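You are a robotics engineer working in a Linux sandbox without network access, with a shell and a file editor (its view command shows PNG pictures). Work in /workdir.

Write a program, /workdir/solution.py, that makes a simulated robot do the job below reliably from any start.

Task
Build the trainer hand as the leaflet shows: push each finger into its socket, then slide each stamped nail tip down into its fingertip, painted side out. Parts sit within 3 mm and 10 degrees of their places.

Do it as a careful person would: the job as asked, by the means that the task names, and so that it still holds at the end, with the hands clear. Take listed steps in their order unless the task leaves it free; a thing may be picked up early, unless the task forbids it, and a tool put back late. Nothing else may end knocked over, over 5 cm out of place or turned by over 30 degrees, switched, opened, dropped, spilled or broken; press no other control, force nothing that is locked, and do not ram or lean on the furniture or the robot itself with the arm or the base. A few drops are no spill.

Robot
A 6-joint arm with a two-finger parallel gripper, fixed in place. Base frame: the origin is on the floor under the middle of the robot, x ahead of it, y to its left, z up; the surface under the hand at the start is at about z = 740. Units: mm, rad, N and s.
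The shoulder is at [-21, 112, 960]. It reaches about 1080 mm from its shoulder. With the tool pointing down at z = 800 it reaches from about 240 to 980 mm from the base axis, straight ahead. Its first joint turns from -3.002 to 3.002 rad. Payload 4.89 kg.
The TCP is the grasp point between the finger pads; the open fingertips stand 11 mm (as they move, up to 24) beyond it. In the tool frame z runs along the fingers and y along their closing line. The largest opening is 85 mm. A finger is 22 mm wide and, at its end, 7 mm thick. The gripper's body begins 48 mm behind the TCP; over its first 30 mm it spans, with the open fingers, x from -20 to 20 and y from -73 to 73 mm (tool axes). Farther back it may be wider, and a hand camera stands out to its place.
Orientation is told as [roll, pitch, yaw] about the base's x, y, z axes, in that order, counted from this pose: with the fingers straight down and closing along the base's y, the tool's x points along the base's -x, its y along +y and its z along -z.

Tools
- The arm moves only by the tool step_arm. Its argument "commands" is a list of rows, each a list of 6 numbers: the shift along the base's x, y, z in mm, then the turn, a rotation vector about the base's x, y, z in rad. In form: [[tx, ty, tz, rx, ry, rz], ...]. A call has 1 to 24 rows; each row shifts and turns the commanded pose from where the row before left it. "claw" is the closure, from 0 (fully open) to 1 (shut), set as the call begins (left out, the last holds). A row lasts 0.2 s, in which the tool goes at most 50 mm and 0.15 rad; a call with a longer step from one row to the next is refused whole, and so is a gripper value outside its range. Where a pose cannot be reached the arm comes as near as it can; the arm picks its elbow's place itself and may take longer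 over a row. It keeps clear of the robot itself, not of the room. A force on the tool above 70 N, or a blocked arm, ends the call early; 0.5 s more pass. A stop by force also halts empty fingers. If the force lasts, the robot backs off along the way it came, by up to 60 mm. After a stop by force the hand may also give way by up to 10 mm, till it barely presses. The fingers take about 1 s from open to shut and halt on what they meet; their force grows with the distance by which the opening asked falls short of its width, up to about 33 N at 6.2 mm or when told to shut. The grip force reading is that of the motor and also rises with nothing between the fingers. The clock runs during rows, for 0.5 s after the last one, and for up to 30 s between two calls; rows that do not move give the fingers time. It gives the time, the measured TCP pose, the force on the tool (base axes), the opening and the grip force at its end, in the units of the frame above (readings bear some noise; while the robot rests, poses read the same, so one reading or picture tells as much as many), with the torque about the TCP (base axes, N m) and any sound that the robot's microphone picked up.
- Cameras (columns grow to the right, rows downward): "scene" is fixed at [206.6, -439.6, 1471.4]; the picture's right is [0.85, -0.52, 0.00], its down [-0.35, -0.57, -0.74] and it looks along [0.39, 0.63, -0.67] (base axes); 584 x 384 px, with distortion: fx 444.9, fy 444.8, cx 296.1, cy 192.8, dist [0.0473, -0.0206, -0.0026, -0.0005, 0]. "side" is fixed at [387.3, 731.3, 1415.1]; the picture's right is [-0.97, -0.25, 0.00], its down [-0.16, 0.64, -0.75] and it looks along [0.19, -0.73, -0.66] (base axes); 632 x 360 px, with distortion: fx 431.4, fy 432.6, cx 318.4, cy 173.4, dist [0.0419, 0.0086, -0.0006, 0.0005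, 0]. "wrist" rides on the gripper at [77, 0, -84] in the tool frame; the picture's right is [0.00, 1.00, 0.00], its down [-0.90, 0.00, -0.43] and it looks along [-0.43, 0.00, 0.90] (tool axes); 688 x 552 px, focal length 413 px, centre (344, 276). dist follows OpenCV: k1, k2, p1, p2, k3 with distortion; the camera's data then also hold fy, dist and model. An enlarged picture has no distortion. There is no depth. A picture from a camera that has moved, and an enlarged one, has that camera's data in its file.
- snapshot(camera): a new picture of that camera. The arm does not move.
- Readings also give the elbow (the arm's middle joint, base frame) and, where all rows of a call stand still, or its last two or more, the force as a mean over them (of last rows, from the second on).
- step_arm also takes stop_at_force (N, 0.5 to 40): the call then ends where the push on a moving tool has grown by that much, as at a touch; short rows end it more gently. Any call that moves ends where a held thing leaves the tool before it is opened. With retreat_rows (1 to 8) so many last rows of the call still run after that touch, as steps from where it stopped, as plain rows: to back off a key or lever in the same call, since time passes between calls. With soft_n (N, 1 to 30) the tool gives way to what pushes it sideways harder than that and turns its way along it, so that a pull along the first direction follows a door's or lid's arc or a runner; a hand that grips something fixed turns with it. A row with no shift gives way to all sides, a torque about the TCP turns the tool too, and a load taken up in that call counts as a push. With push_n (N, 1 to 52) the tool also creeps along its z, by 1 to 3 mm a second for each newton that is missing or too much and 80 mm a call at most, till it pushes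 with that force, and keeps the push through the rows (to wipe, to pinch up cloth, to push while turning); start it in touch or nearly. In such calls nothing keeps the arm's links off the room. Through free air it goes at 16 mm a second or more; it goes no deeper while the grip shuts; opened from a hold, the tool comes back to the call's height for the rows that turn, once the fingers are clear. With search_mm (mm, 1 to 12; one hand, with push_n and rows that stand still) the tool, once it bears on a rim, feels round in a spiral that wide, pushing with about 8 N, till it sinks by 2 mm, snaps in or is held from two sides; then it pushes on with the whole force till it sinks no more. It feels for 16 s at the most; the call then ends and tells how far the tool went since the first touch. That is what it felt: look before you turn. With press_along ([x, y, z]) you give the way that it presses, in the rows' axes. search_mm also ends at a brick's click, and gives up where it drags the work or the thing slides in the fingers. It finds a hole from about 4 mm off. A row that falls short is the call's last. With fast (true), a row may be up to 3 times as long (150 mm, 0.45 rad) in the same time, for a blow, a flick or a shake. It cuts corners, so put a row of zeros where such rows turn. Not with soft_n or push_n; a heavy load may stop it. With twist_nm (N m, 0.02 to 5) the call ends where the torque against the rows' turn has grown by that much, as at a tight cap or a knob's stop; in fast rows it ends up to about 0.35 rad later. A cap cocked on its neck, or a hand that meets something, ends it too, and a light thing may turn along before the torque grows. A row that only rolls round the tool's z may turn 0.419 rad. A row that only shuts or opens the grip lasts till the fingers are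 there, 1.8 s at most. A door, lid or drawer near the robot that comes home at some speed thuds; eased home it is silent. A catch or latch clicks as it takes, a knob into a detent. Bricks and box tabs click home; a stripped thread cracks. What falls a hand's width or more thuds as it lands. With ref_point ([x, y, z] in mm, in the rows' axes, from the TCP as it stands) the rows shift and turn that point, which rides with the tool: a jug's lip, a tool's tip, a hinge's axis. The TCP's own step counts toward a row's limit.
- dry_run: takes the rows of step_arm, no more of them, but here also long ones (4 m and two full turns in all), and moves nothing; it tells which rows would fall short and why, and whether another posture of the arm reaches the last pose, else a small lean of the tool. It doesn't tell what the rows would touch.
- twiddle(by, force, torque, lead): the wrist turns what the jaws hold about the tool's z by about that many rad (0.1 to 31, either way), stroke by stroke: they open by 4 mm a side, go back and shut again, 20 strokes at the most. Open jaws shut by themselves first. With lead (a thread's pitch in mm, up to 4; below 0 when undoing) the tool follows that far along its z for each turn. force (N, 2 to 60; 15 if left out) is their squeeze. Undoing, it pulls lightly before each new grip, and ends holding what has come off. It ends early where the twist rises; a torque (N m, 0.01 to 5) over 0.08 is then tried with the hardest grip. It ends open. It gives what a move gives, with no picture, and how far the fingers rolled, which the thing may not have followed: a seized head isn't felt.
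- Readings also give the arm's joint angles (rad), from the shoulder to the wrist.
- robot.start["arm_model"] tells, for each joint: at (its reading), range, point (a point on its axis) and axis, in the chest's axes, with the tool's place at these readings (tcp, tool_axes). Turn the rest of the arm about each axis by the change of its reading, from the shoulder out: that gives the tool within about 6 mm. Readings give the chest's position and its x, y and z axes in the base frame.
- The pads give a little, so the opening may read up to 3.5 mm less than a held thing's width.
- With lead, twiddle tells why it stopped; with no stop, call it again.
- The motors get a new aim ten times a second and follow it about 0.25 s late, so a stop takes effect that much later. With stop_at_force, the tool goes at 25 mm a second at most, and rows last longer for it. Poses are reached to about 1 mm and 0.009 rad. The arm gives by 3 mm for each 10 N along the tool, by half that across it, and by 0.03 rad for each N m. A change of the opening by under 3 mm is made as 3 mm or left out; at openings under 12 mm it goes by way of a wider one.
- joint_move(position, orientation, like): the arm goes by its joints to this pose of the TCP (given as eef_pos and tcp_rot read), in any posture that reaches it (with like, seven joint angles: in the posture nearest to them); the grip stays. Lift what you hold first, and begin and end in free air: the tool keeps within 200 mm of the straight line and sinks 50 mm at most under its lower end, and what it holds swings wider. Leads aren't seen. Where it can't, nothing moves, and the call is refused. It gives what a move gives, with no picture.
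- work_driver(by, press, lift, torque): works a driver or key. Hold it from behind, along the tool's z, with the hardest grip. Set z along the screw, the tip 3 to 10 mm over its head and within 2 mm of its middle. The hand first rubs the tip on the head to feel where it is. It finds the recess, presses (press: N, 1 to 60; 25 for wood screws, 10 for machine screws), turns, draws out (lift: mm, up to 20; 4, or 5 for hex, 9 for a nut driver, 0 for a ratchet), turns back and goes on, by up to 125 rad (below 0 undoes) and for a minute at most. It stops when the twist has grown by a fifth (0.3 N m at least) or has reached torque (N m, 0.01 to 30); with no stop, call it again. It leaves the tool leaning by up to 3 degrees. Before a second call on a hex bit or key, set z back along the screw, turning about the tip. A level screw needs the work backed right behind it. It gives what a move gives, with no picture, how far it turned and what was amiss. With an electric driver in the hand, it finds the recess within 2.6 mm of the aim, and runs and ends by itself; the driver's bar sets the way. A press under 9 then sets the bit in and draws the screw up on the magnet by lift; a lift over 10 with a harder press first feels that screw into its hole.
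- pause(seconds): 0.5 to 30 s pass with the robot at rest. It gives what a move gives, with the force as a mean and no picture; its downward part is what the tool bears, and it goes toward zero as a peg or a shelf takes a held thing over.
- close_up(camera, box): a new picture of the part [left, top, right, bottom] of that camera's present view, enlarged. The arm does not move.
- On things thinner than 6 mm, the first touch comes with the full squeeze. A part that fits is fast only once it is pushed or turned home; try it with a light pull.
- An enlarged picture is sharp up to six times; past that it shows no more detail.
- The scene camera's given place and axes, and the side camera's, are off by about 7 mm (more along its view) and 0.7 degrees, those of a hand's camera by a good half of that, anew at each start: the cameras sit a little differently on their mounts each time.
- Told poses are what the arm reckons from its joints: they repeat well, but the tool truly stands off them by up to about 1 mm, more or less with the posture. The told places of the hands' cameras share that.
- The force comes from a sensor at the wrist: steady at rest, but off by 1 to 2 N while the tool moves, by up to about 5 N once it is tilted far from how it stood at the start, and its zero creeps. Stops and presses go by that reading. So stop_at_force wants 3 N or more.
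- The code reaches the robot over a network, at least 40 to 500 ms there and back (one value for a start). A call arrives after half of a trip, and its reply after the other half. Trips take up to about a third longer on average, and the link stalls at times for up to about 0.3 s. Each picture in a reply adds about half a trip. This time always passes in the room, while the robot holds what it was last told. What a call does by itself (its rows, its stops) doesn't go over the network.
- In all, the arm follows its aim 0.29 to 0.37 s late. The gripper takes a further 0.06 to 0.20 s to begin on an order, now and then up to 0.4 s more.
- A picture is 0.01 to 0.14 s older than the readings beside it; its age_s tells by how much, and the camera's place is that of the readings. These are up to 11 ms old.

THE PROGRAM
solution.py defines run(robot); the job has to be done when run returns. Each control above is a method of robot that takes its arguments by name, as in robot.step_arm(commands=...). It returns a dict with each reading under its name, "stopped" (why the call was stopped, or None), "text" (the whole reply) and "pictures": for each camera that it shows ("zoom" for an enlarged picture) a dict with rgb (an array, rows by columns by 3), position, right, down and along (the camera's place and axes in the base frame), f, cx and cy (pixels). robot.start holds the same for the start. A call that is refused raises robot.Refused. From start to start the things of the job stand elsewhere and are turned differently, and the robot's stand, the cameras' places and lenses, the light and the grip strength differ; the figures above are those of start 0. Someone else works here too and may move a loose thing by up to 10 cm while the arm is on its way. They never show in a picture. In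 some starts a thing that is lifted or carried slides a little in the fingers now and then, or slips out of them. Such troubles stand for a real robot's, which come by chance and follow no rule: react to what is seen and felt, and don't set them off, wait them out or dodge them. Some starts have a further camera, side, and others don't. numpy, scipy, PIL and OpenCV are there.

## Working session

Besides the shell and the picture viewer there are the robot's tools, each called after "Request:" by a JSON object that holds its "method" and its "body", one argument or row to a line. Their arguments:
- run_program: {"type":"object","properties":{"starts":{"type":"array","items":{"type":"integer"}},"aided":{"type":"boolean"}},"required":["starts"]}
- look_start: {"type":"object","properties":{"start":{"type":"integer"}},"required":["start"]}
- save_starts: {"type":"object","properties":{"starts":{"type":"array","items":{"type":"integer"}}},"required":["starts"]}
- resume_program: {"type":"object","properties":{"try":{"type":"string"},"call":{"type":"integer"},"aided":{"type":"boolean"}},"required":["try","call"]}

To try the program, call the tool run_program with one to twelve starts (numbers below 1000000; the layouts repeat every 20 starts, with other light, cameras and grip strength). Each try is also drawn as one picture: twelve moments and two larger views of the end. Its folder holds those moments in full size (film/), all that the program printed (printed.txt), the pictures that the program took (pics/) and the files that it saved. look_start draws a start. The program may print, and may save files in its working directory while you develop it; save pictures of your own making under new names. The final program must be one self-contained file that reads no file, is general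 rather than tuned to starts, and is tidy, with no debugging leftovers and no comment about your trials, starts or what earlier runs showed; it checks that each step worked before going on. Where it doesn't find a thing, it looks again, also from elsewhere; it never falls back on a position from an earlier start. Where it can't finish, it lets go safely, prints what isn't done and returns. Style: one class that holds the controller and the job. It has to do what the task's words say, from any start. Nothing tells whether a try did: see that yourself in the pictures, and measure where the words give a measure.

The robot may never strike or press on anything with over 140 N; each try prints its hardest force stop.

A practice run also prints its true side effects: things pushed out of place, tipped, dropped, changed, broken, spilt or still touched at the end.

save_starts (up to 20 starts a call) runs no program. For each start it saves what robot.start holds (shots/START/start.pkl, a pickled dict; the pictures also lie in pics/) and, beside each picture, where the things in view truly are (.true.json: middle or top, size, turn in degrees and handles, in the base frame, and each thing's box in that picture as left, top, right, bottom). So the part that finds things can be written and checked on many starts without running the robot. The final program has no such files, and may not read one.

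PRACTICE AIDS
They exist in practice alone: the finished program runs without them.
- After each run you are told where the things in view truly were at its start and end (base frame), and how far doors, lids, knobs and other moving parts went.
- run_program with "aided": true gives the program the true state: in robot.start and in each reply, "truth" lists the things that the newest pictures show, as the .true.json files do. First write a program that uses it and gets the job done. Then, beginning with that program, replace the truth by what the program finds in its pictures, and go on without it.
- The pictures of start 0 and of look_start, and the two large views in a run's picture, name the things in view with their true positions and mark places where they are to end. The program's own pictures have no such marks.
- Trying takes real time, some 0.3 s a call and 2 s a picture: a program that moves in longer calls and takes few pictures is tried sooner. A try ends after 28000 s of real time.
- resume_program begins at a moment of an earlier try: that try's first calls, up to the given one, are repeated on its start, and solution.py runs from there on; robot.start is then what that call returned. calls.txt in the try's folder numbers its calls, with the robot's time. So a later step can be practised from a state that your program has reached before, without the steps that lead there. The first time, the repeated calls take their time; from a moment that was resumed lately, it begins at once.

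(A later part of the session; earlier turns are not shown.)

```bash
cd /workdir && cmp solution.py w/final_066.py && echo same && tail -4 solution.py && grep -c "development only" solution.py; for d in runs/06[67]_*; do [ -s $d/printed.txt ] && echo "$(basename $d): $(tr '\n' ';' < $d/printed.txt)"; done
```

```text
same


def run(robot):
    HandBuilder(robot).run()
0
066_start2406: Setback: the blue swirl nail tip slipped out of the jaws;Setback: the blue swirl nail tip slipped out of the jaws;
066_start2409: Setback: the teal penguin nail tip slipped out of the jaws;
067_start2416: Setback: the blue swirl nail tip slipped out of the jaws;Setback: the blue swirl nail tip slipped out of the jaws;Setback: the blue swirl nail tip is not where it was put;
067_start681203: Setback: the blue swirl nail tip slipped out of the jaws;
```

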